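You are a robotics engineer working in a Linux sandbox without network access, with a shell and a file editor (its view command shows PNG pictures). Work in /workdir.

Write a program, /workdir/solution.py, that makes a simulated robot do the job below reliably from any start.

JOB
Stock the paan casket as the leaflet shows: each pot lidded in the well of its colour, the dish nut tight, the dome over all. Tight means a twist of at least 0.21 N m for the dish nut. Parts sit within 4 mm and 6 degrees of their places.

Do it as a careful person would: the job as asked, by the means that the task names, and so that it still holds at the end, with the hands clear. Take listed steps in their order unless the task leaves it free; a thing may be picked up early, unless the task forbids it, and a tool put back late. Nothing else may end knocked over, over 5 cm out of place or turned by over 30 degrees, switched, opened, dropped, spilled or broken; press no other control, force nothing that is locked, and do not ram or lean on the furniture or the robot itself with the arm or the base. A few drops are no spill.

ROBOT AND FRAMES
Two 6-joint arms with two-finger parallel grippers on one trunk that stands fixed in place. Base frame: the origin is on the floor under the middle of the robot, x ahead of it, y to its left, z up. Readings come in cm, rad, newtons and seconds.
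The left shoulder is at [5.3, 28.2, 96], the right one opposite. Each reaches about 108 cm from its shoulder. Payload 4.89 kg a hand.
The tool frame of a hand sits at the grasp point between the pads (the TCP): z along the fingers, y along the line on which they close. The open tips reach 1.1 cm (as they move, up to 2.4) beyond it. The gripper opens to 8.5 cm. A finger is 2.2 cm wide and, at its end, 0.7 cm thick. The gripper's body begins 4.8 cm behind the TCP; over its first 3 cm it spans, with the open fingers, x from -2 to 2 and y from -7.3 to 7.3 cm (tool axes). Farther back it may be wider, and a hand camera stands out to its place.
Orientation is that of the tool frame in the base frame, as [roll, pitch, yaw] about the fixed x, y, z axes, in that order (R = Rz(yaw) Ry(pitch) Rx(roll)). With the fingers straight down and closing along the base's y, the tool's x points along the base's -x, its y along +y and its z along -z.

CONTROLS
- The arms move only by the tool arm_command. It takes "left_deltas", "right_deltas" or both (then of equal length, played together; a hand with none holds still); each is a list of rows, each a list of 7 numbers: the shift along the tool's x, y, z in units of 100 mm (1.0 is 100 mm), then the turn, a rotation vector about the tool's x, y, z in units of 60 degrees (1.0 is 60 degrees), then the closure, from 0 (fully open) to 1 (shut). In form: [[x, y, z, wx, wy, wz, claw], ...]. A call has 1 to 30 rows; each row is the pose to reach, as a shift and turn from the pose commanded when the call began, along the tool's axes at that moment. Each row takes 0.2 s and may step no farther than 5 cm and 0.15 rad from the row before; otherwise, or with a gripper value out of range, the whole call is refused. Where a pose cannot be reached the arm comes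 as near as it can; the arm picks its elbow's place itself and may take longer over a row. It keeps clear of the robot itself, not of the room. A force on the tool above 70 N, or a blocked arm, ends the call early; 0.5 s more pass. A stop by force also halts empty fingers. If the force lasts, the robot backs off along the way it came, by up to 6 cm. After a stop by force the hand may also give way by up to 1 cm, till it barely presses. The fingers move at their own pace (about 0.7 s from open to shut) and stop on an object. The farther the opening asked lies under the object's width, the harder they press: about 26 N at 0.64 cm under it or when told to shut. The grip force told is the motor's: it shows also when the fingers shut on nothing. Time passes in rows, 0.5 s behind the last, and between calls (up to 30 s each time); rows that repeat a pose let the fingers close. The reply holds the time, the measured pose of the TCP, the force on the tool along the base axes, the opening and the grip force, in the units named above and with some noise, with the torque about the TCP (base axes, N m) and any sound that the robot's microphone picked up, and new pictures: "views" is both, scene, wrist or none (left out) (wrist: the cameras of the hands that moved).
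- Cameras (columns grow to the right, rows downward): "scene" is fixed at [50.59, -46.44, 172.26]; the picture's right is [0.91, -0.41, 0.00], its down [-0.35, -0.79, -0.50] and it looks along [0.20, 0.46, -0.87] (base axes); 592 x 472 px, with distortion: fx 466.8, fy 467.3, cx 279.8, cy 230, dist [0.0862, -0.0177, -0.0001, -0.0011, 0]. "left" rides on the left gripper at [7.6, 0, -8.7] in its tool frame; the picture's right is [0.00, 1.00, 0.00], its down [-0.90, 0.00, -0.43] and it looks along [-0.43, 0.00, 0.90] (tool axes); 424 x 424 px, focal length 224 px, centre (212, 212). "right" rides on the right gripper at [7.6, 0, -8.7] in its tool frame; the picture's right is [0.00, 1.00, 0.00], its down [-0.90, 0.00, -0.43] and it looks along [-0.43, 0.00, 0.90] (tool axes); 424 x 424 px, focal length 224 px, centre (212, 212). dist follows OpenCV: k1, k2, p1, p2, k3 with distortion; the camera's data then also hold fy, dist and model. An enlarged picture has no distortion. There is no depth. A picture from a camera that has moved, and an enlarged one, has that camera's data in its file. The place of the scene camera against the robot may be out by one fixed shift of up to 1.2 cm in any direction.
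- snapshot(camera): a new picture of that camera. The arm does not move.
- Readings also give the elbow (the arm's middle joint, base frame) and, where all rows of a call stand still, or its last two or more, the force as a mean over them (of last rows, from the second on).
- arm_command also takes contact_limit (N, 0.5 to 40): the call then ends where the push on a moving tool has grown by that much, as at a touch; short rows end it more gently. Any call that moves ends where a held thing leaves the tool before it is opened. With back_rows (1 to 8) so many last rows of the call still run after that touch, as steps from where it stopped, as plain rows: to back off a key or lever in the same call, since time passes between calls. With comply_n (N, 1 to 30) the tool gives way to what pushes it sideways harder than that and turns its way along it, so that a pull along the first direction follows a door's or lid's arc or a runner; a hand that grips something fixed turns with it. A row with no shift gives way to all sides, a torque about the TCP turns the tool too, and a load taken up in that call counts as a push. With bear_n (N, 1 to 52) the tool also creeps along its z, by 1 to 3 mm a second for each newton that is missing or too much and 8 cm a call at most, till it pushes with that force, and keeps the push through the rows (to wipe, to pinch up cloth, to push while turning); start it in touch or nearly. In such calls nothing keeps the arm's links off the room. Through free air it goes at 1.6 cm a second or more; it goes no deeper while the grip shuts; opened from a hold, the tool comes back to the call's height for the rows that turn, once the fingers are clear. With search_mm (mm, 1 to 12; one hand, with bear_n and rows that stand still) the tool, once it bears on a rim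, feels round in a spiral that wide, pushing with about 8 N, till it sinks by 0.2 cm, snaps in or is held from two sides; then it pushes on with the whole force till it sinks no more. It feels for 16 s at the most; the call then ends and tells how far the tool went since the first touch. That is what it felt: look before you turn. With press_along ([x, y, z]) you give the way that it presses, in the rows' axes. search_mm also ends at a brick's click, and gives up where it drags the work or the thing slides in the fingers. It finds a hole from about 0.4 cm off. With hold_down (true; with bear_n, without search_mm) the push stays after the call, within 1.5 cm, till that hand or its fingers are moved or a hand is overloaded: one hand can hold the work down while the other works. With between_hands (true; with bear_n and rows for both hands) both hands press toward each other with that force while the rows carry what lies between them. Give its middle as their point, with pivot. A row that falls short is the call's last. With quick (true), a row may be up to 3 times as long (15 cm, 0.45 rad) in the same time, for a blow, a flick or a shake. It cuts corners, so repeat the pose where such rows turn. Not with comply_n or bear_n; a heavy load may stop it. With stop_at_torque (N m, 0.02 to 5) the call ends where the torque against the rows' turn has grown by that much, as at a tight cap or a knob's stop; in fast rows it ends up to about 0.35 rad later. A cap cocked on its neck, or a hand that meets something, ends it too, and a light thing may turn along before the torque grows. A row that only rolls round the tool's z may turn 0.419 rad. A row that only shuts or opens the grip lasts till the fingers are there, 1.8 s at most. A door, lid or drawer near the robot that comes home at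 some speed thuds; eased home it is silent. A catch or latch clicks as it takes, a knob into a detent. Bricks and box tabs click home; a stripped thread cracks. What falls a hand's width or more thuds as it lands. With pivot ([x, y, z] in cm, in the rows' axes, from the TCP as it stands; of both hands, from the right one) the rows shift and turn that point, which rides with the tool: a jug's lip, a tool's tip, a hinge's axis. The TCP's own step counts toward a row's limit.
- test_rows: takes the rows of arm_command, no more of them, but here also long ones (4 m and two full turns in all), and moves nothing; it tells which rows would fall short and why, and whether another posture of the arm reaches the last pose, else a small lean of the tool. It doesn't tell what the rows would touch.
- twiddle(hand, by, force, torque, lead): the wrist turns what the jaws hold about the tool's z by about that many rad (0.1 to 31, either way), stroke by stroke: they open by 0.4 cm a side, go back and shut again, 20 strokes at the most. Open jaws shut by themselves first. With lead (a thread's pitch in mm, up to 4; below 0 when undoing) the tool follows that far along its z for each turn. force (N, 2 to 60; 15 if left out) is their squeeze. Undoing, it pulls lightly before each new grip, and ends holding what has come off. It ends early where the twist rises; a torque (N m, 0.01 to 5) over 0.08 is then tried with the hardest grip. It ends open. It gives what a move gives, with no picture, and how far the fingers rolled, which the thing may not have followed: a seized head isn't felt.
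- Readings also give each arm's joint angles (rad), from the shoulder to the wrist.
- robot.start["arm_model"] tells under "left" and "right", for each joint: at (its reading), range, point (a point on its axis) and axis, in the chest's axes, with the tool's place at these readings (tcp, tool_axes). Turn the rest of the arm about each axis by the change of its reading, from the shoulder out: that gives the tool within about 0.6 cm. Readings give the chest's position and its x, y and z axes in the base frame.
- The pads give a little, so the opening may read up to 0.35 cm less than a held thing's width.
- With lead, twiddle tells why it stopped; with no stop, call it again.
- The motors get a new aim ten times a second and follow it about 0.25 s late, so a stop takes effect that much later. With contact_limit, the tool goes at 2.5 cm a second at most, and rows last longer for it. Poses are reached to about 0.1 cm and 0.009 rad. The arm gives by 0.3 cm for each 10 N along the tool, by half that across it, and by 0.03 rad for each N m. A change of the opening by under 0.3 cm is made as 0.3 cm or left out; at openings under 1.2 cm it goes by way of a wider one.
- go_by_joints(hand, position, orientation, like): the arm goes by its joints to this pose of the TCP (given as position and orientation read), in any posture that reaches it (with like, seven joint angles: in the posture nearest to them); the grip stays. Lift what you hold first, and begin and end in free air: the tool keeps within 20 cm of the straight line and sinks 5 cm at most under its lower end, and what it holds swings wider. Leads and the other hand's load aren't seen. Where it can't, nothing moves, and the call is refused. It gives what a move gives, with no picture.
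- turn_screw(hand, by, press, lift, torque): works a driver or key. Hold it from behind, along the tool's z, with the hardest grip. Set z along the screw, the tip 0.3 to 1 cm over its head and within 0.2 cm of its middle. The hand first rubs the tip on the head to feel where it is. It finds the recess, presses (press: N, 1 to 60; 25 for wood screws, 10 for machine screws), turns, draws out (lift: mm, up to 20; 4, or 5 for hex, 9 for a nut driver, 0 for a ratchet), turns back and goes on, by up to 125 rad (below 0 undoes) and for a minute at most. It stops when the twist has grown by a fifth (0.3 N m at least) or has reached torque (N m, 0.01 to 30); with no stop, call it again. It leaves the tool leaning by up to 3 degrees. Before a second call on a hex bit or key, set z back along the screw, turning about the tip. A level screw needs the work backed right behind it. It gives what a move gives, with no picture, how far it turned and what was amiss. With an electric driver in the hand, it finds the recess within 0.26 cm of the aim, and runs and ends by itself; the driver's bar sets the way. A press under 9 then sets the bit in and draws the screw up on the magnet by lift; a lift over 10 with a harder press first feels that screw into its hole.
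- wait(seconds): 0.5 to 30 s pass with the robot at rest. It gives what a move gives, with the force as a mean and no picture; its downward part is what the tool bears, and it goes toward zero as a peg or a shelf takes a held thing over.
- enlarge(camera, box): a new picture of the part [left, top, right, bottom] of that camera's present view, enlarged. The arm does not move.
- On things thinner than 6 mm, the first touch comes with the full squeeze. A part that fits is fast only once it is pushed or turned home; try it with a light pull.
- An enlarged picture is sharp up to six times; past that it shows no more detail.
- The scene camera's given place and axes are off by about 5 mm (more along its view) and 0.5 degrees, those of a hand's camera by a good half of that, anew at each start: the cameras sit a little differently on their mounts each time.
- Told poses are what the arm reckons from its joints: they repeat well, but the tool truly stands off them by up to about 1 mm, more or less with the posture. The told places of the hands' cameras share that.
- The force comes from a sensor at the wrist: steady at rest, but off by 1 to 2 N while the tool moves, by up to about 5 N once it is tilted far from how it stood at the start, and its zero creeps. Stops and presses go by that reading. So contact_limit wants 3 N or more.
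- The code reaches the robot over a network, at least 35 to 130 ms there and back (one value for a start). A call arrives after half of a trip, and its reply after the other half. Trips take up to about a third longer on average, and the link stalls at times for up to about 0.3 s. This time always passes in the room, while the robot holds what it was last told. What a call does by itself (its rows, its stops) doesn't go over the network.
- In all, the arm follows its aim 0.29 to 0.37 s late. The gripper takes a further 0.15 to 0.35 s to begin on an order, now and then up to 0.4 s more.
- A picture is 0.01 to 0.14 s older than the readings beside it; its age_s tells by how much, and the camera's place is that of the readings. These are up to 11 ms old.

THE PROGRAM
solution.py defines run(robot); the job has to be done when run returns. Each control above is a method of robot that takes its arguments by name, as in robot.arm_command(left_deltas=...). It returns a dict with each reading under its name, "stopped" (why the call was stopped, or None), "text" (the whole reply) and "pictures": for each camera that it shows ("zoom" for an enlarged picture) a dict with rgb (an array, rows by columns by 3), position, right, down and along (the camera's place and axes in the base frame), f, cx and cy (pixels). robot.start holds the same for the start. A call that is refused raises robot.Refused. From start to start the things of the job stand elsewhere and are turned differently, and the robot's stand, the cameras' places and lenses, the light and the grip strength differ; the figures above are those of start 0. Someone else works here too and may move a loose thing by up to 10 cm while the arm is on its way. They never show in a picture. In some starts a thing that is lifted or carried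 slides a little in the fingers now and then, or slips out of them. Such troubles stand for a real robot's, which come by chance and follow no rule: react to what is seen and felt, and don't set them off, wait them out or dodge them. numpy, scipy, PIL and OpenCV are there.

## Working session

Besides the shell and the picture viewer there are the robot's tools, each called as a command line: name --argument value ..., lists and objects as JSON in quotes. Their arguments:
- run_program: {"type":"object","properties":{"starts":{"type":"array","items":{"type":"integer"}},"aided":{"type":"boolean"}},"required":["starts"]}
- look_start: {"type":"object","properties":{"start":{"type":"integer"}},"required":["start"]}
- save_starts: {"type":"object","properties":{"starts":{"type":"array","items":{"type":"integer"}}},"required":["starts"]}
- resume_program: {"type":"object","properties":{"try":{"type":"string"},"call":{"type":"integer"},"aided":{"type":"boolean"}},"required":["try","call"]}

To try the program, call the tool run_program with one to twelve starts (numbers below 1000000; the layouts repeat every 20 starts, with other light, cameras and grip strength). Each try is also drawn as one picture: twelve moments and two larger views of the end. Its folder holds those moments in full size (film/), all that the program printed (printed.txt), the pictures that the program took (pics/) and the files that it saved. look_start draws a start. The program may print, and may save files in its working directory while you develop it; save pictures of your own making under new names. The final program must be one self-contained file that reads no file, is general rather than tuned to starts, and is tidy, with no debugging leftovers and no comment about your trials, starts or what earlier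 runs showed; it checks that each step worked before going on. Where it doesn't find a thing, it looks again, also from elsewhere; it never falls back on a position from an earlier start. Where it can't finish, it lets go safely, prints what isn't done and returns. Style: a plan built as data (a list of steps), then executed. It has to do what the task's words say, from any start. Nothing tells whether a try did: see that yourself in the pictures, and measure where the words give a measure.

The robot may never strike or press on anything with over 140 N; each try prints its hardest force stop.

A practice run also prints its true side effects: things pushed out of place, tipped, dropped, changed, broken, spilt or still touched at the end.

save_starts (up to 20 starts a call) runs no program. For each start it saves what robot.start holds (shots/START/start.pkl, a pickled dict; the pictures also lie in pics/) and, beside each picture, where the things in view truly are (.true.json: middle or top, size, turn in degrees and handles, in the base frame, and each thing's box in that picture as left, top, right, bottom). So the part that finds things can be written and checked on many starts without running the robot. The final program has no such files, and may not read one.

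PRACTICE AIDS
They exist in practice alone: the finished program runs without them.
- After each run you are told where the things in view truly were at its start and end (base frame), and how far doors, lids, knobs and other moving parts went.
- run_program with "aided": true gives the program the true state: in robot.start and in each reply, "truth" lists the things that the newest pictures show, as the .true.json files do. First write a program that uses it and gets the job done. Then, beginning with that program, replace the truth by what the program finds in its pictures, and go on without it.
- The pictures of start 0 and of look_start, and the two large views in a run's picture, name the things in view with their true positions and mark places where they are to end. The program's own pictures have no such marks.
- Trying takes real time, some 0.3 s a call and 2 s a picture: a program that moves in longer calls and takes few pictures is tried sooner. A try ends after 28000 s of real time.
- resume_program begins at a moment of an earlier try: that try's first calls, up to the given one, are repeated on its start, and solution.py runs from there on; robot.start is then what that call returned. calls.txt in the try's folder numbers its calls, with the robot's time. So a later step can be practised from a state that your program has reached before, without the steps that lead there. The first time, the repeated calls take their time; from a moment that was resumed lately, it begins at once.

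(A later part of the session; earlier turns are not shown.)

```bash
cd /workdir/dev && cat p4_job.py | head -400
```

```text
# ---------------------------------------------------------------- the job

WORKTOP = 76.0          # first guess of the table's height; the tray's fit replaces it
TALLEST = 16.5          # no part reaches higher over the table
CARRY = 11.0            # loads and finger tips travel this high over the table, clear of the post
DEPTH = 19.0            # the work area ends this far behind the tray; the leaflet and the crockery stand there
SURE = 0.47             # a fit with this score is believed
TWIST = 0.3             # N m, to which the nut is tightened
LEAST_TWIST = 0.24      # N m, that it must then be felt to bear
SLACK = 1.4             # the fingers open by this much more than a grip's width to take it
RELEASE = 0.6           # and by this much to let it go
REACH = {POT: 1.0, LID: -2.0, DISH: 1.0, NUT: 1.0, DOME: -6.0}   # stretch to spare straight over the post


class Job:
    """What the robot knows of the table, and the steps that it takes."""

    def __init__(self, robot):
        self.arms = [Arm(robot, "right"), Arm(robot, "left")]
        self.table = WORKTOP
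        self.tray = None
        self.home = None            # where the tray stood when first seen
        self.slid = False
        self.loose = []             # parts that lie about
        self.level_spots = []       # places where a part stood level

    # ---- what stands where

    @property
    def back(self):
        return np.inf if self.home is None else self.home[0] + DEPTH

    def things(self, *but):
        return [thing for thing in (self.tray, *self.loose) if thing and thing not in but]

    def missing(self, shape):
        known = [*self.loose, *self.tray.cargo, *(arm.load for arm in self.arms if arm.load)]
        return shape.count - sum(thing.shape is shape for thing in known)

    def room(self, *but):
        known = self.tray and self.missing(DOME) <= 0
        return Room(self.things(*but), self.table + (BOARD if known else TALLEST), self.back)

    def blockers(self, arm, pose, *but):
        solids = [solid for thing in self.things(*but) for solid in thing.solids()]
        return solids + ([pose.carry(arm.load)] if arm.load and arm.load not in but else [])

    def nearest_first(self, point):
        return sorted(self.arms, key=lambda arm: norm(flat(point - arm.base)))

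    # ---- getting about

    def travel(self, arm, goal, opening=None):
        """Takes the hand to the goal through free air, with the other arm out of the way."""
        for other in self.arms:
            if other is not arm and norm(other.pose.tcp - self.parking(other).tcp) > 3:
                self.drive(other, self.parking(other))
        if opening is not None:
            arm.asked = min(opening, OPEN)
        self.drive(arm, goal)

    def parking(self, arm):
        place = flat(arm.base) + [41, 6 * arm.sign, self.table + 32]
        axes = attitude(0)
        return Pose(place, swing(axes @ arm.load.axis, UP) @ axes if arm.load else axes)

    def drive(self, arm, goal):
        points = self.room().route(arm, goal, self.table + CARRY)
        pace = 2.5 if arm.load else 4.0
        arm.follow([pose for a, b in zip(points, points[1:]) for pose in arm.line(a, b, pace)] + [goal])
        if not arm.stopped and norm(arm.pose.tcp - goal.tcp) > 0.25:
            arm.glide(goal)
        if arm.stopped or norm(arm.pose.tcp - goal.tcp) > 1 or arm.pose.turn_from(goal) > 4:
            raise Trouble(f"the {arm.side} arm fell short of its goal ({arm.stopped})")

    def rise(self, arm):
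        """Lifts the hand straight out of its work, till the tips or the load are at carrying height."""
        lowest = arm.pose.carry(arm.load).bottom if arm.load else arm.pose.tcp[2] - 2.5
        height = self.table + CARRY - lowest
        if height > 0.3:
            near = arm.pose.shifted(min(height, 2.0) * UP) if arm.load else arm.pose.back(min(height, 3.0))
            far = arm.within_reach(near.shifted((arm.pose.tcp[2] + height - near.tcp[2]) * UP), 0.3)
            if arm.follow([*arm.line(arm.pose, near, 0.7), *arm.line(near, far, 2.0), far]):
                raise Trouble(f"the lift was stopped ({arm.stopped})")

    # ---- looking

    def overlook(self, arm, point, yaw, lean, half=None):
        """A picture of the table round a point, from high up."""
        for more in (0, 10, 20):
            pose = arm.facing(point, attitude(yaw, lean + more), 48, 12)
            if arm.spare(pose) > 1:
                break
        self.travel(arm, arm.within_reach(pose), OPEN)
        return arm.view((), point if half else None, half)

    def vantages(self, arm, thing):
        """Poses for close looks at a thing, best first, each from another side than those before."""
        room, options, used = self.room(), [], []
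        nearest = 16 + 2 * thing.shape.size
        for yaw, lean, farther in itertools.product(range(-90, 91, 30), (0, 12, 25), (0, 6, 13)):
            pose = arm.facing(thing.middle, attitude(arm.aim(thing.middle) + yaw, lean), nearest + farther, 18)
            slant = angle(arm.camera(pose)[0] - thing.middle, thing.axis)
            if arm.spare(pose) > 1:
                cost = 0.05 * abs(slant - (44 if thing.shape in SMALL else 25)) + 0.08 * farther
                options.append((cost + 0.006 * pose.turn_from(arm.pose), pose))

        def hindrance(pose):
            if room.clearance(arm, pose, OPEN) < 2.0 or any(pose.turn_from(other) < 40 for other in used):
                return np.inf
            return 4 * (1 - arm.sight(pose, self.blockers(arm, pose, thing)).share(thing))

        while pose := cheapest(options, hindrance)[1]:
            used.append(pose)
            yield pose

    def look_at(self, arm, thing, spread=1.5, firmness=2.0):
        """A picture of a known thing from where the hand is, and the thing's pose fitted to it."""
        view = arm.view(self.blockers(arm, arm.pose, thing), thing.middle, thing.shape.size + spread + 0.3)
        return view, track(view, thing, spread, firmness)

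    def inspect(self, guess):
        """Looks closely at what may be a part; gives what it is, or nothing."""
        for arm in self.nearest_first(guess.middle):
            for count, pose in enumerate(itertools.islice(self.vantages(arm, guess), 3)):
                self.travel(arm, pose, OPEN)
                view, thing = self.look_at(arm, guess, 2.0)
                if thing.score < 0.62:
                    shapes = SMALL if guess.shape in SMALL else [guess.shape]
                    fits = [best_fit(view, resting(view, shape, guess.middle, self.table, True), 2.0, 3)
                            for shape in shapes]
                    thing = max([thing, *fits], key=lambda t: merit(view, t))
                if merit(view, thing) >= SURE:
                    slant = angle(view.eye - thing.middle, thing.axis)
                    colour = view.colour(thing) if 32 < slant < 148 else None
                    if thing.shape is not POT or colour is not None:
                        return replace(thing, colour=colour)
                elif count or thing.score < 0.25:
                    return None
        return None

    def look_at_tray(self, arm, spread=1.5):
        """Fits the tray from where the hand is; tells whether it showed near its last known place."""
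        view, tray = self.look_at(arm, self.tray, spread, 3.0)
        if tray.score >= SURE:
            self.tray = self.with_wells_named(view, tray)
        return tray.score >= SURE

    @staticmethod
    def well_colours(view, tray):
        solids = tray.solids()
        colours = [view.colour(well, solids) for well in solids[1:6]]
        return np.array([[np.nan] * 2 if colour is None else colour for colour in colours])

    def with_wells_named(self, view, tray):
        """The tray turned by those fifths that bring each well's colour to its known place."""
        if tray.colour is None or len(tray.cargo) >= 10:
            return tray
        colours = self.well_colours(view, replace(tray, cargo=()))
        errors = [np.nansum(norm(np.roll(colours, -k, axis=0) - tray.colour)) + 0.6 * (k > 0) for k in range(5)]
        return replace(tray, axes=tray.axes @ turn(UP, 72 * np.argmin(errors)))

    # ---- steps: finding things

    def find_tray(self):
        """Finds the tray from high up, with a hand that is free, and then looks at it closely."""
        last, free = self.tray, [arm for arm in self.arms if not arm.load]
        middle = flat(sum(arm.base for arm in self.arms) / 2) + [76, 0, 0] if last is None else flat(last.middle)
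        for ahead, higher, arm in itertools.product((0, -14, 10), (0, -5, 5) if last is None else (0,), free):
            point = middle + [ahead, 6 * arm.sign, self.table + higher]
            view = self.overlook(arm, point, -15 * arm.sign, 10)
            for guess in find_large(view, TRAY, self.table + higher, cargo=last.cargo if last else ()):
                self.tray = replace(guess, colour=last and last.colour)
                for pose in itertools.islice(self.vantages(arm, self.tray), 2):
                    self.travel(arm, pose)
                    view, tray = self.look_at(arm, self.tray, 2.5, 0.5)
                    if tray.score >= SURE:
                        self.tray = self.with_wells_named(view, tray)
                        if last is None:
                            self.home, self.table = tray.middle, tray.bottom
                        return
                self.tray = last
        raise Trouble("the tray isn't to be seen")

    def calibrate(self, arm):
        """Works out how the camera sits on the hand from looks at the tray from several sides."""
        arm.mount_error, sightings = (np.zeros(3), np.zeros(3)), []
        for yaw, lean, distance in ((-105, 0, 27), (-30, -15, 30), (0, 25, 42), (30, 20, 27), (105, 0, 27)):
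            point = self.tray.at(2.0)
            wanted, room = attitude(arm.aim(point) + yaw * arm.sign, lean), self.room()
            outward = np.cross(point - arm.base, UP)
            poses = [arm.facing(point, turn(outward, more) @ wanted, distance + farther, 17)
                     for more in range(0, 41, 5) for farther in (0, 4, 8)]
            for pose in poses:
                if arm.spare(pose) > 1 and room.clearance(arm, pose, OPEN) > 1:
                    self.travel(arm, pose, OPEN)
                    view, tray = self.look_at(arm, self.tray, 2.0, 0.5)
                    if tray.score < SURE:
                        raise Trouble("the tray isn't where it was")
                    sightings.append((view, tray))
                    break
        if len(sightings) < 4:
            raise Trouble("the tray can't be seen from enough sides")
        shift, rotation, middle, misfit = mount_error(sightings)
        if misfit > 0.07:
            raise Trouble("the looks at the tray don't agree")
        arm.mount_error = shift, rotation
        self.tray = replace(self.tray, middle=middle)
        self.table = self.tray.bottom
        if self.tray.colour is None:
            colours = np.array([self.well_colours(view, tray) for view, tray in sightings])
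            if np.isnan(colours).all(axis=0).any():
                raise Trouble("a well's colour didn't show")
            self.tray.colour = np.nanmedian(colours, axis=0)

    def calibrate_camera(self, side):
        self.calibrate(next(arm for arm in self.arms if arm.side == side))

    def scan(self, arm, point, yaw, lean):
        """Looks over a stretch of the table: forgets parts that have gone, and gives what may be new ones."""
        view = self.overlook(arm, point, yaw, lean, 24)
        for thing in list(self.loose):
            view.blockers = self.blockers(arm, arm.pose, thing)
            if view.share(thing) > 0.8 and best_fit(view, [thing], 0.6, 1).score < 0.25:
                self.loose.remove(thing)
        view.blockers, found = [], []
        for shape in (DOME, DISH):
            if self.missing(shape) > 0:
                found += find_large(view, shape, self.table, self.back)
        if any(self.missing(shape) > 0 for shape in SMALL):
            taken = self.things() + [thing for thing in found if thing.score > SURE]
            found += find_small(view, self.table, taken, self.back - 3, any_way=bool(self.level_spots))
        return found

    def take_stock(self, around=None):
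        """Finds every part that isn't on the tray, beginning round a given point."""
        def lacking():
            return [shape for shape in (DOME, DISH, *SMALL) if self.missing(shape) > 0]

        def spot(ahead, aside):
            return flat(self.home) + [ahead, aside, self.table + 1]

        rounds = [[(arm, spot(ahead, aside * arm.sign), yaw * arm.sign, lean) for arm in self.arms]
                  for ahead, aside, yaw, lean in ((-8, 30, 0, 5), (-8, 30, 35, 18), (-5, 6, -20, 8),
                                                  (-12, 42, -30, 0), (0, 34, 60, 10))]
        if around is not None:
            arm = self.nearest_first(around)[0]
            rounds.insert(0, [(arm, flat(around) + (self.table + 1) * UP, arm.aim(around), 5)])
        for looks in rounds:
            guesses = []
            for look in looks if lacking() else ():
                guesses += [new for new in self.scan(*look) if not any(overlap(new, old) for old in guesses)]
            guesses.sort(key=lambda t: (t.shape is not DOME, t.score < 0.4, -t.middle[1]))
            self.loose += guesses
            try:
                while guesses:
                    pending = [guess.shape for guess in guesses]
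                    wanted = any(self.missing(shape) + pending.count(shape) > 0 for shape in REACH)
                    thing = self.inspect(guesses[0]) if wanted else None
                    self.loose.remove(guesses.pop(0))
                    if thing and not any(overlap(thing, old) for old in self.loose if old not in guesses):
                        self.loose.append(thing)
            finally:
                self.loose = [thing for thing in self.loose if thing not in guesses]
            self.loose.sort(key=lambda t: -t.score)
            for thing in self.loose[::-1]:
                if self.missing(thing.shape) < 0:
                    self.loose.remove(thing)
        if lacking():
            raise Trouble("not found: " + ", ".join(shape.name for shape in lacking()))

    def pairs(self, seats):
        """The loose parts that belong to these free seats, as (part, seat); pots go by their colours."""
        parts = [thing for thing in self.loose if thing.shape is seats[0].shape]
        if seats[0].shape is not POT:
            return [(part, seats[0]) for part in parts]
        errors = [(sum(norm(pot.colour - self.tray.colour[seat.well]) ** 2 for pot, seat in zip(order, seats)), order)
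                  for order in itertools.permutations(parts)]
        return list(zip(min(errors, key=lambda pair: pair[0])[1], seats))

    # ---- planning a part's way

    def best_placing(self, arm, load, target, room, near=None):
        """The cost and the pose of the best way to set the load down as the target stands."""
        opening, above = load.shape.grip.width + RELEASE, (self.table + CARRY - target.bottom) * UP
        aside = flat(target.middle - self.tray.middle)
        first = bearing(aside) if norm(aside) > 1 else arm.aim(target.middle)
        options = []
        for pose in placings(load, target, first):
            spare = min(arm.spare(pose), arm.spare(pose.shifted(above)))
            if spare > 0.4:
                yaw = abs(arm.yaw_and_lean(pose)[0] - arm.aim(pose.tcp))
                options.append((0.003 * yaw + (0.02 * pose.turn_from(near) if near else 0) + 0.3 / spare, pose))

        def narrowness(pose):
            cost = 0
            for share in (0, 0.2, 0.45, 1):
                if cost < np.inf:
                    gap = room.clearance(arm, pose.shifted(share * above), opening, enough=1.0)
                    cost = max(cost, tightness(gap, 1.0))
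            return cost

        return cheapest(options, narrowness)

    def best_grasp(self, arm, part, target, near=None):
        """The cost and the pose of the best grasp from which the part can be set down as the target stands."""
        room, opening, onward = self.room(part), part.shape.grip.width + SLACK, {}
        if part.tilt < 4:
            part = replace(part, axes=np.eye(3))
        floor = max(part.bottom, self.table + BOARD) if 4 <= part.tilt < 80 else part.bottom
        leans = (0, 10, -10, 20, -20, 30, -30) + ((45, -45, 60, -60) if part.shape in SMALL else ())
        options = []
        for pose, lean, bite in grasps(arm, part, floor + 0.13, leans):
            spare = min(arm.spare(pose), arm.spare(pose.back(9)))
            if spare > 0.6:
                slant, yaw = angle(pose.axes[:, 2], -UP), abs(arm.yaw_and_lean(pose)[0] - arm.aim(pose.tcp))
                cost = 0.03 * abs(lean) + 0.02 * slant + 0.004 * yaw + 0.7 / bite + 0.5 / spare
                cost += 2 * abs(pose.axes[2, 1]) + (0.02 * pose.turn_from(near) if near else 0)
                options.append((cost, (pose, lean)))

        def surcharge(option):
            pose, lean = option
            if lean not in onward:
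                onward[lean] = self.best_placing(arm, pose.take(part), target, room)[0]
            cost = onward[lean]
            for back, wanted in ((0, 1.2), (4, 1.5), (9, 2.0)):
                if cost < np.inf:
                    cost += tightness(room.clearance(arm, pose.back(back), opening, enough=wanted), wanted) / (1 + back / 4)
            return cost

        cost, option = cheapest(options, surcharge)
        return cost, option and option[0]

    # ---- taking and setting down

    def approach(self, arm, grasp, width):
        """Feels its way down from over a grasp, and shuts the fingers on what is `width` wide."""
        if not arm.glide(grasp.back(1.8), 0.5, contact_limit=6):
            arm.glide(grasp, 0.22, contact_limit=3.5)
        short = (grasp.tcp - arm.pose.tcp) @ grasp.axes[:, 2]
        if arm.stopped and short > 0.6:
            raise Trouble("the fingers met something on their way")
        if arm.stopped:
            arm.glide(arm.pose.back(0.12 + tip_reach(width) - tip_reach(arm.opening)), 0.3)
        arm.set_opening(0)
        if not -0.5 < arm.opening - width < 0.35:
            arm.set_opening(width + SLACK)
            raise Trouble(f"the fingers didn't close on a part {width} cm wide")

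    def pick(self, arm, part, grasp, target):
        """Takes the part, after looks from right over the grasp, and lifts it."""
        width = part.shape.grip.width
        for _ in range(3):
            self.travel(arm, grasp.back(9), width + SLACK)
            seen = self.look_at(arm, part)[1]
            self.loose.remove(part)
            if seen.score < SURE:
                raise Trouble(f"the {part.shape.name} isn't where it was", part.middle)
            self.loose.append(part := seen)
            grasp = self.best_grasp(arm, part, target, grasp)[1]
            if grasp is None:
                raise Trouble(f"the {part.shape.name} can't be taken as it lies")
            if norm(grasp.back(9).tcp - arm.pose.tcp) < 2 and grasp.turn_from(arm.pose) < 12:
                break
        self.travel(arm, grasp.back(7))
        self.loose.remove(part)
        try:
            self.approach(arm, grasp, width)
        except Trouble as trouble:
            raise Trouble(str(trouble), part.middle) from trouble
        if part.tilt < 3 and part.bottom < self.table + BOARD + 0.3:
            self.level_spots.append(part)
        load = arm.pose.take(part)
        arm.load = replace(load, middle=load.middle * [1, 0, 1], axes=swing(load.axis, load.axis * [1, 0, 1]) @ load.axes)
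        self.rise(arm)
        self.look_at_load(arm)

    def look_at_load(self, arm):
        """Sees how the part sits in the fingers; tells whether it showed."""
        self.check_load(arm)
        part = arm.pose.carry(arm.load)
        view = arm.view(self.blockers(arm, arm.pose, arm.load), part.middle, part.shape.size + 1.2)
        fit = track(view, part, 1.0, 0.5)
        if fit.score < 0.5:
            guesses = [replace(part, middle=part.middle + deeper * arm.pose.axes[:, 2],
                               axes=turn(arm.pose.axes[:, 1], pitch) @ part.axes)
                       for deeper in (-0.5, 0.5, 1.0) for pitch in range(-45, 46, 9)]
            fit = max(fit, best_fit(view, guesses, 1.2, 4, 0.5), key=lambda t: t.score)
        if fit.score > 0.35:
            arm.load = arm.pose.take(fit)
        return fit.score > 0.35

    def tray_vantage(self, arm, above):
        """A pose near `above` from which the camera sees enough of the tray past the load."""
        room, options = self.room(), []
        axis = arm.load.middle @ above.axes.T + above.tcp
        for yaw, aside in itertools.product(range(-135, 136, 45), (0, 4, 8, 12)):
            axes = turn(UP, yaw) @ above.axes
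```

```bash
cd /workdir/dev && sed -n 400,733p p4_job.py
```

```text
            axes = turn(UP, yaw) @ above.axes
            pose = Pose(axis - axes @ arm.load.middle - aside * unit(flat(axes[:, 0])), axes)
            if arm.spare(pose) > 0.3:
                options.append((0.01 * abs(yaw) + 0.06 * aside, pose))

        def hindrance(pose):
            if norm(pose.tcp - above.tcp) > 0.01 and room.clearance(arm, pose, arm.opening, arm.load) < 1.2:
                return np.inf
            return 15 * max(0.0, 0.38 - arm.sight(pose, self.blockers(arm, pose, self.tray)).share(self.tray))

        return cheapest(options, hindrance)[1] or above

    def line_up(self, arm, seat):
        """Brings the load right over its seat, by fresh looks at both; gives the pose that seats it."""
        goal, fresh = None, False
        for _ in range(6):
            goal = self.best_placing(arm, arm.load, self.tray.seated(seat), self.room(), goal)[1]
            if goal is None:
                if not self.bring_tray_near():
                    raise Trouble(f"the {seat.shape.name} can't be set down as it is held")
                fresh = False
                continue
            above = goal.shifted((self.table + CARRY - self.tray.seated(seat).bottom) * UP)
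            if fresh:
                self.travel(arm, above)
                return goal
            before = self.tray.seated(seat).middle
            self.travel(arm, self.tray_vantage(arm, above))
            held = arm.pose.carry(arm.load)
            if not self.look_at_load(arm):
                raise Trouble(f"the {seat.shape.name} doesn't show in the fingers")
            if self.look_at_tray(arm):
                fresh = norm(self.tray.seated(seat).middle - before) < 1
                fresh = fresh and angle(arm.pose.carry(arm.load).axis, held.axis) < 12
            else:
                self.find_tray()
        raise Trouble(f"the {seat.shape.name} doesn't come to rest over its place")

    def lower(self, arm, goal, seat):
        """Lowers the load till it bears. Where it stops short, feels round for the post or pushes on gently."""
        guide, beyond = seat.entry - seat.height, goal.shifted(-0.5 * UP)
        if not arm.glide(goal.shifted((guide + 0.7) * UP), 0.5, contact_limit=6):
            arm.glide(beyond, 0.15, contact_limit=4)
        self.check_load(arm)
        short = arm.pose.tcp[2] - goal.tcp[2]
        if seat.shape in (DISH, NUT) and abs(short - guide) < 0.35:
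            arm.follow([arm.pose] * 5, bear_n=8, search_mm=3, press_along=(-UP @ arm.pose.axes).tolist())
        elif 0.17 < short < guide + 0.2:
            arm.glide(beyond, 0.15, contact_limit=10)
        return arm.pose.tcp[2] - goal.tcp[2]

    @staticmethod
    def check_load(arm):
        if abs(arm.opening - arm.load.shape.grip.width) > 0.6:
            raise Trouble(f"the {arm.load.shape.name} has left the fingers")

    def place(self, arm, seat):
        """Sets the load into its seat and lets go only once it is seen there."""
        for _ in range(3):
            self.lower(arm, self.line_up(arm, seat), seat)
            self.look_at_load(arm)
            tray = self.look_at(arm, self.tray, 0.6, 3.0)[1]
            off = arm.pose.carry(arm.load).middle - tray.seated(seat).middle
            if tray.score > 0.3 and norm(flat(off)) < 0.35 and abs(off[2]) < 0.35:
                self.tray = tray if tray.score >= SURE else self.tray
                return self.let_go(arm)
            self.rise(arm)
        raise Trouble(f"the {seat.shape.name} doesn't go into its place")

    def let_go(self, arm):
        """Opens the fingers and draws them back; gives the part as it was left."""
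        part, arm.load = arm.pose.carry(arm.load), None
        arm.set_opening(part.shape.grip.width + RELEASE)
        self.rise(arm)
        return part

    def confirm(self, arm, part, seat):
        """Checks from above that a part sits in its seat, and books it there."""
        self.loose.append(part)
        try:
            self.travel(arm, arm.within_reach(arm.pose.shifted(max(0.0, part.at(part.shape.height)[2] + 8
                                                                   - arm.pose.tcp[2]) * UP)), OPEN)
            for _ in range(2):
                seen = self.look_at(arm, part, 1.0)[1]
                if seen.score >= SURE and self.look_at_tray(arm):
                    off = seen.middle - self.tray.seated(seat).middle
                    if norm(flat(off)) < 0.3 and abs(off[2]) < 0.35 and seen.tilt < (9 if seat.shape is NUT else 5):
                        self.tray.cargo += (seat,)
                        return
                self.travel(arm, next(self.vantages(arm, part), arm.pose))
        finally:
            self.loose.remove(part)
        raise Trouble(f"the {seat.shape.name} doesn't sit in its place", part.middle)

    # ---- steps: doing the work

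    def fill(self, seats):
        """Puts a part into each of these seats."""
        while free := [seat for seat in seats if seat not in self.tray.cargo]:
            self.take_stock()
            self.bring_tray_near()
            plans = []
            for part, seat in self.pairs(free):
                for arm in self.nearest_first(part.middle):
                    cost, grasp = self.best_grasp(arm, part, self.tray.seated(seat))
                    if grasp:
                        plans.append((cost, arm, part, seat, grasp))
                        break
            if not plans:
                raise Trouble(f"no {seats[0].shape.name} can be taken as it lies")
            _, arm, part, seat, grasp = min(plans, key=lambda plan: plan[0])
            self.pick(arm, part, grasp, self.tray.seated(seat))
            self.confirm(arm, self.place(arm, seat), seat)

    def spare_over_post(self, arm, middle):
        return arm.spare(Pose(flat(middle) + (self.table + 16) * UP, attitude(arm.aim(middle))))

    def in_reach(self, middle):
        """Tells whether the parts still to come could be put on a tray that stood here."""
        needs = [(self.nearest_first(part.middle)[0], REACH[part.shape]) for part in self.loose]
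        needs += [(arm, REACH[arm.load.shape]) for arm in self.arms if arm.load]
        spares = {arm: self.spare_over_post(arm, middle) for arm in self.arms}
        turnable = NUT_HOME in self.tray.cargo or max(spares.values()) > REACH[NUT]
        return turnable and all(spares[arm] > spare for arm, spare in needs)

    def way_is_free(self, goal):
        """Tells whether the tray can slide straight to this place."""
        way = flat(np.linspace(self.tray.middle, goal, 12))
        for part in self.loose:
            gaps = norm(way - flat(part.middle)) - TRAY.radius - part.shape.size
            if gaps.min() < min(0.7, gaps[0] - 0.05):
                return False
        return True

    def bring_tray_near(self):
        """Slides the tray toward the robot, between the boards, if it is out of reach. Tells whether it did."""
        if self.in_reach(self.tray.middle):
            return False
        spots = [self.home + [-nearer, aside, 0] for nearer in np.arange(-6, 18, 0.5) for aside in np.arange(-2, 2.1)]
        spots = [spot for spot in spots if self.in_reach(spot + [1.2, 0, 0])]
        for spot in sorted(spots, key=lambda spot: norm(spot - self.tray.middle) + abs(spot[1] - self.home[1]) / 2):
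            if self.way_is_free(spot):
                self.slide_tray(spot)
                return True
        return False

    def slide_tray(self, goal):
        """Slides the tray over the table by whatever is topmost on its post."""
        def handle():
            on_post = [seat for seat in self.tray.cargo if seat.well is None]
            return self.tray.seated(on_post[-1]) if on_post else self.tray

        def plan(arm, near=None):
            shift, room = flat(goal - self.tray.middle), self.room(self.tray)
            options = [(0.03 * abs(lean) + 0.01 * pose.turn_from(near or arm.pose) + 1 / bite, pose)
                       for pose, lean, bite in grasps(arm, handle(), self.table, (0, 10, 20, 30))
                       if min(arm.spare(pose.back(9)), arm.spare(pose), arm.spare(pose.shifted(shift)),
                              arm.spare(pose.shifted(shift).back(5))) > 0.8]
            return cheapest(options, lambda pose: max(
                tightness(room.clearance(arm, pose.shifted(share * shift), 5.0), 2.0) for share in (0, 0.5, 1)))

        plans = [(*plan(arm), arm) for arm in self.arms if not arm.load]
        _, grasp, arm = min(plans, key=lambda plan: plan[0])
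        width = handle().shape.grip.width
        for _ in range(2):
            if grasp is None:
                raise Trouble("the tray is out of reach")
            self.travel(arm, grasp.back(9), width + SLACK)
            if not self.look_at_tray(arm):
                raise Trouble("the tray isn't where it was")
            grasp = plan(arm, grasp)[1]
            if grasp and grasp.turn_from(arm.pose) < 12:
                break
        self.travel(arm, grasp.back(7))
        self.approach(arm, grasp, width)
        start, self.slid = arm.pose.tcp, True
        arm.glide(arm.pose.shifted(flat(goal - self.tray.middle)), 0.5, contact_limit=25)
        self.tray = replace(self.tray, middle=self.tray.middle + flat(arm.pose.tcp - start))
        arm.set_opening(width + SLACK)
        arm.glide(arm.within_reach(arm.pose.back(8), 0.3), 1.0)
        if not self.look_at_tray(arm) or norm(flat(self.tray.middle - goal)) > 1.5:
            raise Trouble("the tray didn't slide to where it should")

    def slide_tray_back(self):
        """Slides the tray back to near its first place, as far as the dome can still be put on."""
        away = flat(self.tray.middle - self.home)
        if self.slid and norm(away) > 4.5:
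            for distance in np.arange(3.5, norm(away) - 1, 0.5):
                spot = self.home + distance * unit(away)
                if self.in_reach(spot + [1.2, 0, 0]) and self.way_is_free(spot):
                    return self.slide_tray(spot)

    def tighten(self):
        """Screws the nut down and makes sure that it bears the twist."""
        if NUT_HOME in self.tray.cargo:
            return
        self.fill([NUT_STARTED])
        self.bring_tray_near()
        arm = max(self.arms, key=lambda arm: min(self.spare_over_post(arm, self.tray.middle), 2.0)
                  - norm(arm.pose.tcp - self.tray.middle) / 100)
        width, axes = NUT.grip.width, attitude(arm.aim(self.tray.middle))
        for _ in range(8):
            nut = self.tray.seated(NUT_STARTED)
            self.travel(arm, arm.within_reach(Pose(nut.middle + 7 * UP, axes), 0.3), width + SLACK)
            if not self.look_at_tray(arm):
                raise Trouble("the tray isn't where it was")
            tray, self.tray = self.tray, replace(self.tray, cargo=self.tray.cargo[:-1])
            nut = self.look_at(arm, tray.seated(replace(NUT_HOME, height=8.4)), 1.0, 0.5)[1]
            self.tray = tray
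            if nut.score < SURE or norm(flat(nut.middle - tray.middle)) > 0.3:
                self.tray.cargo = tray.cargo[:-1]
                raise Trouble("the nut isn't on the post")
            height = nut.middle[2] - NUT.height / 2 - tray.bottom
            grasp = Pose(tray.at(height - 0.1 + tip_reach(width)), axes)
            self.travel(arm, grasp.back(4))
            self.approach(arm, grasp, width)
            if height < NUT_HOME.height + 0.2 and self.bears_twist(arm):
                self.tray.cargo = (*self.tray.cargo[:-1], NUT_HOME)
            else:
                for _ in range(4):
                    arm.call("twiddle", hand=arm.side, by=25, lead=THREAD_PITCH, torque=TWIST)
                    if arm.stopped:
                        break
            arm.set_opening(width + SLACK)
            arm.glide(arm.pose.back(4), 1.0)
            if NUT_HOME in self.tray.cargo:
                return
        raise Trouble("the nut doesn't come tight")

    def bears_twist(self, arm):
        """Turns the gripped nut on a little, and tells whether it pushed back hard enough."""
        start, zero = arm.pose, arm.torque
        for _ in range(12):
            arm.follow([Pose(arm.pose.tcp, arm.pose.axes @ turn(UP, degrees)) for degrees in (0.6, 1.2, 1.2, 1.2)])
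            twist = (zero - arm.torque) @ start.axes[:, 2]
            if twist > TWIST:
                break
        return twist > LEAST_TWIST

    def clear_hands(self):
        for arm in self.arms:
            self.drive(arm, self.parking(arm))

    # ---- when something goes wrong

    def put_down(self, arm):
        """Stands the load on a free, level place."""
        room = self.room()
        for spot in sorted(self.level_spots, key=lambda spot: norm(spot.middle - arm.pose.tcp)):
            target = Thing(arm.load.shape, flat(spot.middle) + (spot.bottom + arm.load.shape.height / 2) * UP)
            free = all(norm(flat(thing.middle - spot.middle)) > thing.shape.radius + target.shape.radius + 0.5
                       for thing in self.things())
            goal = free and spot.shape.radius > target.shape.radius - 1 and self.best_placing(
                arm, arm.load, target, room)[1]
            if goal:
                self.travel(arm, goal.shifted((self.table + CARRY - target.bottom) * UP))
                break
        height = arm.pose.carry(arm.load).bottom - self.table
        if not arm.glide(arm.pose.shifted(min(0.0, BOARD + 1 - height) * UP), 0.5, contact_limit=6):
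            arm.glide(arm.pose.shifted(-2.5 * UP), 0.15, contact_limit=4)
        return self.let_go(arm).middle

    def empty_hands(self):
        """Sets down what the hands hold and lifts them; gives the place where a part was left or lost."""
        around = None
        for arm in self.arms:
            if arm.load and abs(arm.opening - arm.load.shape.grip.width) < 0.6:
                around = self.put_down(arm)
            elif arm.load:
                around, arm.load = arm.pose.tcp, None
            elif arm.asked < 1:
                arm.set_opening(arm.opening + SLACK)
            self.rise(arm)
        return around

    def recover(self, trouble):
        """Starts afresh with empty hands and new looks at the tray and at the part that went astray."""
        places = [place for place in (self.empty_hands(), trouble.around) if place is not None]
        self.find_tray()
        if places:
            self.take_stock(places[0])

    def stand_down(self):
        self.empty_hands()
        self.clear_hands()


@dataclass(frozen=True)
class Step:
    text: str
    action: object
    arguments: tuple = ()
    tries: int = 4
    needed: bool = True


PLAN = [
    Step("find the tray", Job.find_tray, tries=1),
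    Step("calibrate the right hand's camera", Job.calibrate_camera, ("right",)),
    Step("calibrate the left hand's camera", Job.calibrate_camera, ("left",)),
    Step("find the parts", Job.take_stock, tries=2),
    Step("put each pot into the well of its colour", Job.fill, (POT_SEATS,), tries=8),
    Step("put a lid on each pot", Job.fill, (LID_SEATS,), tries=8),
    Step("put the leaf dish onto the post", Job.fill, ([DISH_SEAT],)),
    Step("screw the nut on tight", Job.tighten, tries=6),
    Step("slide the tray back", Job.slide_tray_back, tries=2, needed=False),
    Step("put the dome over all", Job.fill, ([DOME_SEAT],)),
    Step("take the hands away", Job.clear_hands, tries=2),
]


def perform(job, step):
    """Does one step, trying again after a trouble; tells whether it worked."""
    trouble = None
    for _ in range(step.tries):
        try:
            if trouble:
                job.recover(trouble)
            step.action(job, *step.arguments)
            return True
        except Trouble as error:
            trouble = error
            print(f"{step.text}: {trouble}")
    return False


def run(robot):
    job = Job(robot)
    for number, step in enumerate(PLAN):
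        if not perform(job, step) and step.needed:
            print("not done:", "; ".join(left.text for left in PLAN[number:-1]))
            perform(job, Step("let go", Job.stand_down, tries=1))
            return
    print("the casket is stocked and closed")
```

```bash
cd /workdir/dev && cat dbg.py mkd.sh mk.sh off.py t9.py; ls . old old/v2 ../runs
```

```text
# ================================================================ development harness
import pickle, time, os, traceback
_LOG=open('log.txt','w',buffering=1); _S=dict(t=0.,n=0,truth=[],pic=0,step='',depth=0,job=None)
np.set_printoptions(precision=2,suppress=True,linewidth=200)
def log(*a): print('%6.1f #%d'%(_S['t'],_S['n']),' '*_S['depth'],*a,file=_LOG)
_NAMES={'tray':'tray','dome':'casket dome','dish':'leaf dish','nut':'dish nut','lid':'pot lid','pot':' pot'}
def _true(t):
    c=[x for x in _S['truth'] if x['name'].endswith(_NAMES[t.shape.name])]
    if not c: return ''
    x=min(c,key=lambda x:norm(np.array(x['centre'])-t.middle))
    return ' | err %s tilt %s %s'%(t.middle-x['centre'],x['tilt'],x['name'][:6] if t.shape is POT else '')
def fmt(x):
    if isinstance(x,Thing): return '<%s %s t%.0f s%.2f%s>'%(x.shape.name,x.middle,x.tilt,x.score,'' if x.colour is None or x.shape is TRAY else ' c%s'%x.colour)
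    if isinstance(x,Pose): return '(%s yaw%.0f lean%.0f)'%(x.tcp,bearing(-x.axes[:,0]),angle(x.axes[:,2],-UP))
    if isinstance(x,Arm): return x.side
    if isinstance(x,Seat): return 'seat:%s%s'%(x.shape.name,'' if x.well is None else x.well)
    if isinstance(x,(list,tuple)): return '['+' '.join(map(fmt,x))+']'
    if isinstance(x,(View,Room)): return '.'
    if isinstance(x,float): return '%.2f'%x
    return str(x)
def _save(view,things,tag):
    im=np.clip(view.rgb[:,:,::-1],0,255).astype(np.uint8).copy()
    for t in things:
        for q in view.edges(t,max(t.shape.size/25,5/view.scale(t.middle)))[1]: cv2.circle(im,tuple(np.round(q).astype(int).tolist()),0,(255,0,255),-1)
    im=im[::-1,::-1].copy(); cv2.putText(im,'%d %s %s'%(_S['n'],tag,' '.join('%.2f'%t.score for t in things[:6])),(2,14),0,0.5,(0,255,255))
    cv2.imwrite('v%04d_%s.jpg'%(_S['n'],tag),im)
class _Robot:
    def __init__(s,r): s.r=r; s.start=r.start; s.Refused=r.Refused
    def __getattr__(s,name):
        f=getattr(s.r,name)
        def g(**kw):
            r=f(**kw); _S['n']+=1; _S['t']=r.get('time_s',_S['t'])
            if r.get('pictures') and 'truth' in r: _S['truth']=r['truth']
            opts={k:v for k,v in kw.items() if not k.endswith('deltas') and k not in('camera','box')}
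            if r['stopped'] or opts:
                sd=kw.get('hand') or ('left' if 'left_deltas' in kw else 'right')
                extra=[l[:170] for l in r['text'].split('\n') if l and not l.startswith(('left','right','chest','time_s','stopped'))]
                log('  .',name,fmt(list(opts.items())),r[sd+'_position'],'F',r[sd+'_wrist_force'],'T',r[sd+'_wrist_torque'],'o',r[sd+'_opening'],(r['stopped'] or '')[:110],extra or '')
            elif 'text' in r and any(w in r['text'] for w in('thud','click','crack','sound')): log('  SOUND',[l for l in r['text'].split('\n') if any(w in l for w in('thud','click','crack','sound'))])
            return r
        return g
def _wrap(name,pre=True):
    f=getattr(Job,name)
    def g(self,*a,**k):
        if pre: log('>',name,*map(fmt,a))
        _S['depth']+=1; t0=time.process_time()
        try: r=f(self,*a,**k)
        finally: _S['depth']-=1
        if name=='look_at':
            _save(r[0],[r[1]],r[1].shape.name); log('look',a[0].side,fmt(r[1]),'moved',r[1].middle-a[1].middle,_true(r[1]))
        elif name=='look_at_load':
            t=a[0].pose.carry(a[0].load); _save(_S['view'],[t],'load'); log('load',fmt(t),'in hand',a[0].load.middle,a[0].load.axis,'o',a[0].opening,_true(t))
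        elif name=='scan': _save(_S['view'],r,'scan'); [log('  cand',fmt(t),_true(t)) for t in r]
        elif name=='inspect': log('  =',fmt(r),_true(r) if r else '')
        elif name=='calibrate': log('  = mount',a[0].mount_error[0],np.degrees(a[0].mount_error[1]),'table %.2f'%self.table,self.tray.colour.ravel())
        elif name=='best_grasp': log('grasp',a[0].side,fmt(a[1]),fmt(r),'beta %.0f'%angle(-r[1].axes[:,2],a[1].axis) if r[1] else '','cpu %.1f'%(time.process_time()-t0))
        elif name in('lower','bears_twist','line_up'): log('  =',name,fmt(r))
        return r
    setattr(Job,name,g)
for _n in('find_tray','calibrate','scan','inspect','pick','place','confirm','slide_tray','put_down','recover'): _wrap(_n)
for _n in('look_at','look_at_load','best_grasp','lower','bears_twist','line_up'): _wrap(_n,False)
_view=Arm.view
def _v(self,*a,**k): _S['view']=_view(self,*a,**k); return _S['view']
Arm.view=_v
_set=Arm.set_opening
def _so(self,o): _set(self,o); log('  opening',o,'->',self.opening)
Arm.set_opening=_so
class _P(pickle.Pickler):
    def persistent_id(s,o):
        if isinstance(o,Shape): return o.name
        if isinstance(o,_Robot): return 'robot'
        if isinstance(o,type) and o.__name__ in('Job','Arm','Thing','Pose','Seat'): return o.__name__
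def _dump(job,tag):
    with open('state_%d_%s.pkl'%(_S['n'],tag),'wb') as f: _P(f).dump((job,_S['number']))
def _load(path,robot):
    class U(pickle.Unpickler):
        def persistent_load(s,i): return robot if i=='robot' else globals()[i] if i[0].isupper() else globals()[i.upper()]
    return U(open(path,'rb')).load()
_stock=Job.take_stock
def _ts(self,around=None):
    if around is None: _dump(self,'s%d'%_S['number'])
    return _stock(self,around)
Job.take_stock=_ts
_Ti=Trouble.__init__
def _ti(self,text,around=None): _Ti(self,text,around); log('TROUBLE',text,around)
Trouble.__init__=_ti
def run(robot):
    robot=_Robot(robot); first=0
    if 'RESUME' in globals():
        job,first=_load(RESUME,robot); _S['n']=int(RESUME.split('_')[-2])
    else: job=Job(robot)
    try:
        for number,step in list(enumerate(PLAN))[first:globals().get('UNTIL',99)]:
            _S['number']=number; log('STEP',step.text); _dump(job,'s%d'%number)
            if not perform(job,step) and step.needed:
                print('not done',step.text); perform(job,Step('let go',Job.stand_down,tries=1)); return
        print('done at',_S['t'],'s, calls',_S['n'])
    except Exception:
        log(traceback.format_exc()); print(traceback.format_exc()[-500:])
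#!/bin/bash
# development build; arguments are extra python lines
cd /workdir/dev; cat p1_geometry.py p2_vision.py p3_arm.py p4_job.py dbg.py > /workdir/solution.py
for l in "$@"; do echo "$l" >> /workdir/solution.py; done
python -m py_compile /workdir/solution.py
#!/bin/bash
cd /workdir/dev; cat "$@" > /workdir/solution.py
# offline access to the pictures of a run
import sys,glob,pickle,json,os,time
for _f in ('p1_geometry.py','p2_vision.py','p3_arm.py','p4_job.py'): exec(open('/workdir/dev/'+_f).read())
from util import load,tile
np.set_printoptions(precision=2,suppress=True,linewidth=200)
def state(path):
    class U(pickle.Unpickler):
        def persistent_load(s,i): return None if i=='robot' else globals()[i] if i[0].isupper() else globals()[i.upper()]
        def find_class(s,m,n):
            return globals()[n] if n in('Job','Arm','Thing','Pose','Seat') else super().find_class(m,n)
    return U(open(path,'rb')).load()[0]
class Run:
    def __init__(s,d):
        s.d=d='/workdir/runs/'+d
        calls=[l.split() for l in open(d+'/calls.txt') if l[0].isdigit()]
        s.nums=[int(c[0]) for c in calls if c[3] in('enlarge','snapshot')]
        s.files=[f for f in sorted(glob.glob(d+'/pics/*.png'),key=lambda f:int(os.path.basename(f).split('_')[0])) if not os.path.basename(f).startswith('000')]
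        s.states={int(f.split('_')[-2]):f for f in glob.glob(d+'/state_*.pkl')}
    def job(s,n): return state(s.states[max(k for k in s.states if k<=n)])
    def view(s,n,side,opening=8.5,job=None):
        job=job or s.job(n); arm=[a for a in job.arms if a.side==side][0]
        p=load(s.files[s.nums.index(n)]); eye,axes=arm.told(p)
        pose=Pose(eye-axes@arm.mount[1].T@arm.mount[0],axes@arm.mount[1].T)
        return View(p['rgb']/arm.white,*arm.camera(pose),p['f'],np.array([p['cx'],p['cy']])-0.5,pose,opening,[])
def draw(v,things,k=2,txt='',size=None):
    im=np.clip(v.rgb[:,:,::-1],0,255).astype(np.uint8); im=cv2.resize(im,None,fx=k,fy=k,interpolation=cv2.INTER_CUBIC)
    for t,c in zip(things,[(255,0,255),(255,255,0),(0,255,0),(0,0,255)]*9):
        for q in v.edges(t,max(t.shape.size/25,4/v.scale(t.middle)))[1]: cv2.circle(im,tuple(np.round((q+0.5)*k-0.5).astype(int).tolist()),1 if k>1 else 0,c,-1)
    im=im[::-1,::-1].copy()
    if size: im=cv2.resize(im,(size,size),interpolation=cv2.INTER_AREA)
    cv2.putText(im,txt,(2,14),0,0.5,(0,255,255)); return im
import pickle,time,json,glob,sys
for f in ('p1_geometry','p2_vision','p3_arm','p4_job'): exec(open('/workdir/dev/%s.py'%f).read())
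np.set_printoptions(precision=2,suppress=True)
class R: 
    class Refused(Exception): pass
def shape_of(n): return TRAY if 'tray' in n else LID if 'lid' in n else NUT if 'nut' in n else DISH if 'dish' in n else DOME if 'dome' in n and 'board' not in n else POT if n.endswith('pot') else None
r=R(); r.start=pickle.load(open('/workdir/shots/0/start.pkl','rb')); j=Job(r)
for a in j.arms:
    print(a.base,a.upper,a.fore,a.knuckle,a.hand,a.offset,a.mount,a.white); sp,J=a.posture(a.pose); print(sp,J, r.start['arm_model'][a.side]['point'][3:]); print(a.yaw_and_lean(Pose(a.pose.tcp,attitude(40,20))))
# planner feasibility on the true layouts
def layout(s):
    T={}
    for f in glob.glob(f'/workdir/shots/{s}/pics/*.true.json'):
        t=json.load(open(f))
        for x in (t['things'] if isinstance(t,dict) else t): T[(x['name'],tuple(x['centre']))]=x
    return list(T.values())
for s in map(int,sys.argv[1:]):
    T=layout(s); j=Job(r); B=[x for x in T if 'board' in x['name']]; out=[]; t0=time.time()
    for x in T:
        sh=shape_of(x['name'])
        if not sh: continue
        c=np.array(x['centre'],float); A=np.eye(3)
        if x['tilt']:
            b=min(B,key=lambda b:norm(c-b['centre'])); Rb=turn(UP,b['yaw']); q=(c-b['centre'])@Rb; k=np.argmax(np.abs(q[:2])-np.array(b['size'][:2])/2)
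            A=turn(np.cross(UP,Rb[:,k]*np.sign(q[k])),x['tilt'])
        if sh is TRAY: j.tray=Thing(TRAY,c+[0,0,.05],turn(UP,x['yaw']+18)); j.home=j.tray.middle
        else: j.loose.append(Thing(sh,c,A)); j.loose[-1].name=x['name']
    def slide(goal): out.append('slide%s'%(goal-j.tray.middle)[:2]); j.tray=replace(j.tray,middle=goal); j.slid=True
    j.slide_tray=slide; j.missing=lambda sh:0; j.bring_tray_near()
    for seats in (POT_SEATS,LID_SEATS,[DISH_SEAT],[NUT_STARTED],[DOME_SEAT]):
        if seats[0].shape is DOME: j.tray.cargo=(*j.tray.cargo[:-1],NUT_HOME); j.slide_tray_back()
        for part in [p for p in j.loose if p.shape is seats[0].shape]:
            seat=seats[['yel','whi','blu','red','gre'].index(part.name[:3])] if part.shape is POT else [x for x in seats if x not in j.tray.cargo][0]
            arm=j.nearest_first(part.middle)[0]; cost,g=j.best_grasp(arm,part,j.tray.seated(seat))
            out.append('%s%.0f:%.1f/b%.0f'%(part.shape.name[0]+part.shape.name[-1],part.tilt,cost,angle(-g.axes[:,2],part.axis) if g else -1))
            j.loose.remove(part); j.tray.cargo+=(seat,)
    print(s,' '.join(out),'%.0fs'%(time.time()-t0))
.:
a1.py
a2.py
a3.py
aid.py
base.py
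cams.pkl
dbg.py
dims.py
e1.py
e2.py
e3.py
e4.py
e5.py
fits.pkl
fits_tray.pkl
mk.sh
mkd.sh
off.py
old
p1_geometry.py
p2_vision.py
p3_arm.py
p4_job.py
t1.py
t2.py
t3.py
t4.py
t5.py
t6.py
t7.py
t8.py
t9.py
util.py
v.py
x1.py

../runs:
002_start1
003_start0
004_start6
005_start6
006_start6
007_start6
008_start100
008_start101
008_start107
008_start112
008_start113
008_start114
008_start116
008_start119
009_start0
009_start12
009_start6
010_start0
010_start1
010_start12
010_start14
010_start19
010_start6
011_start19

old:
p1_geometry.py
p2_vision.py
v2

old/v2:
dbg.py
p1_geometry.py
p2_vision.py
p3_arm.py
p4_job.py
```

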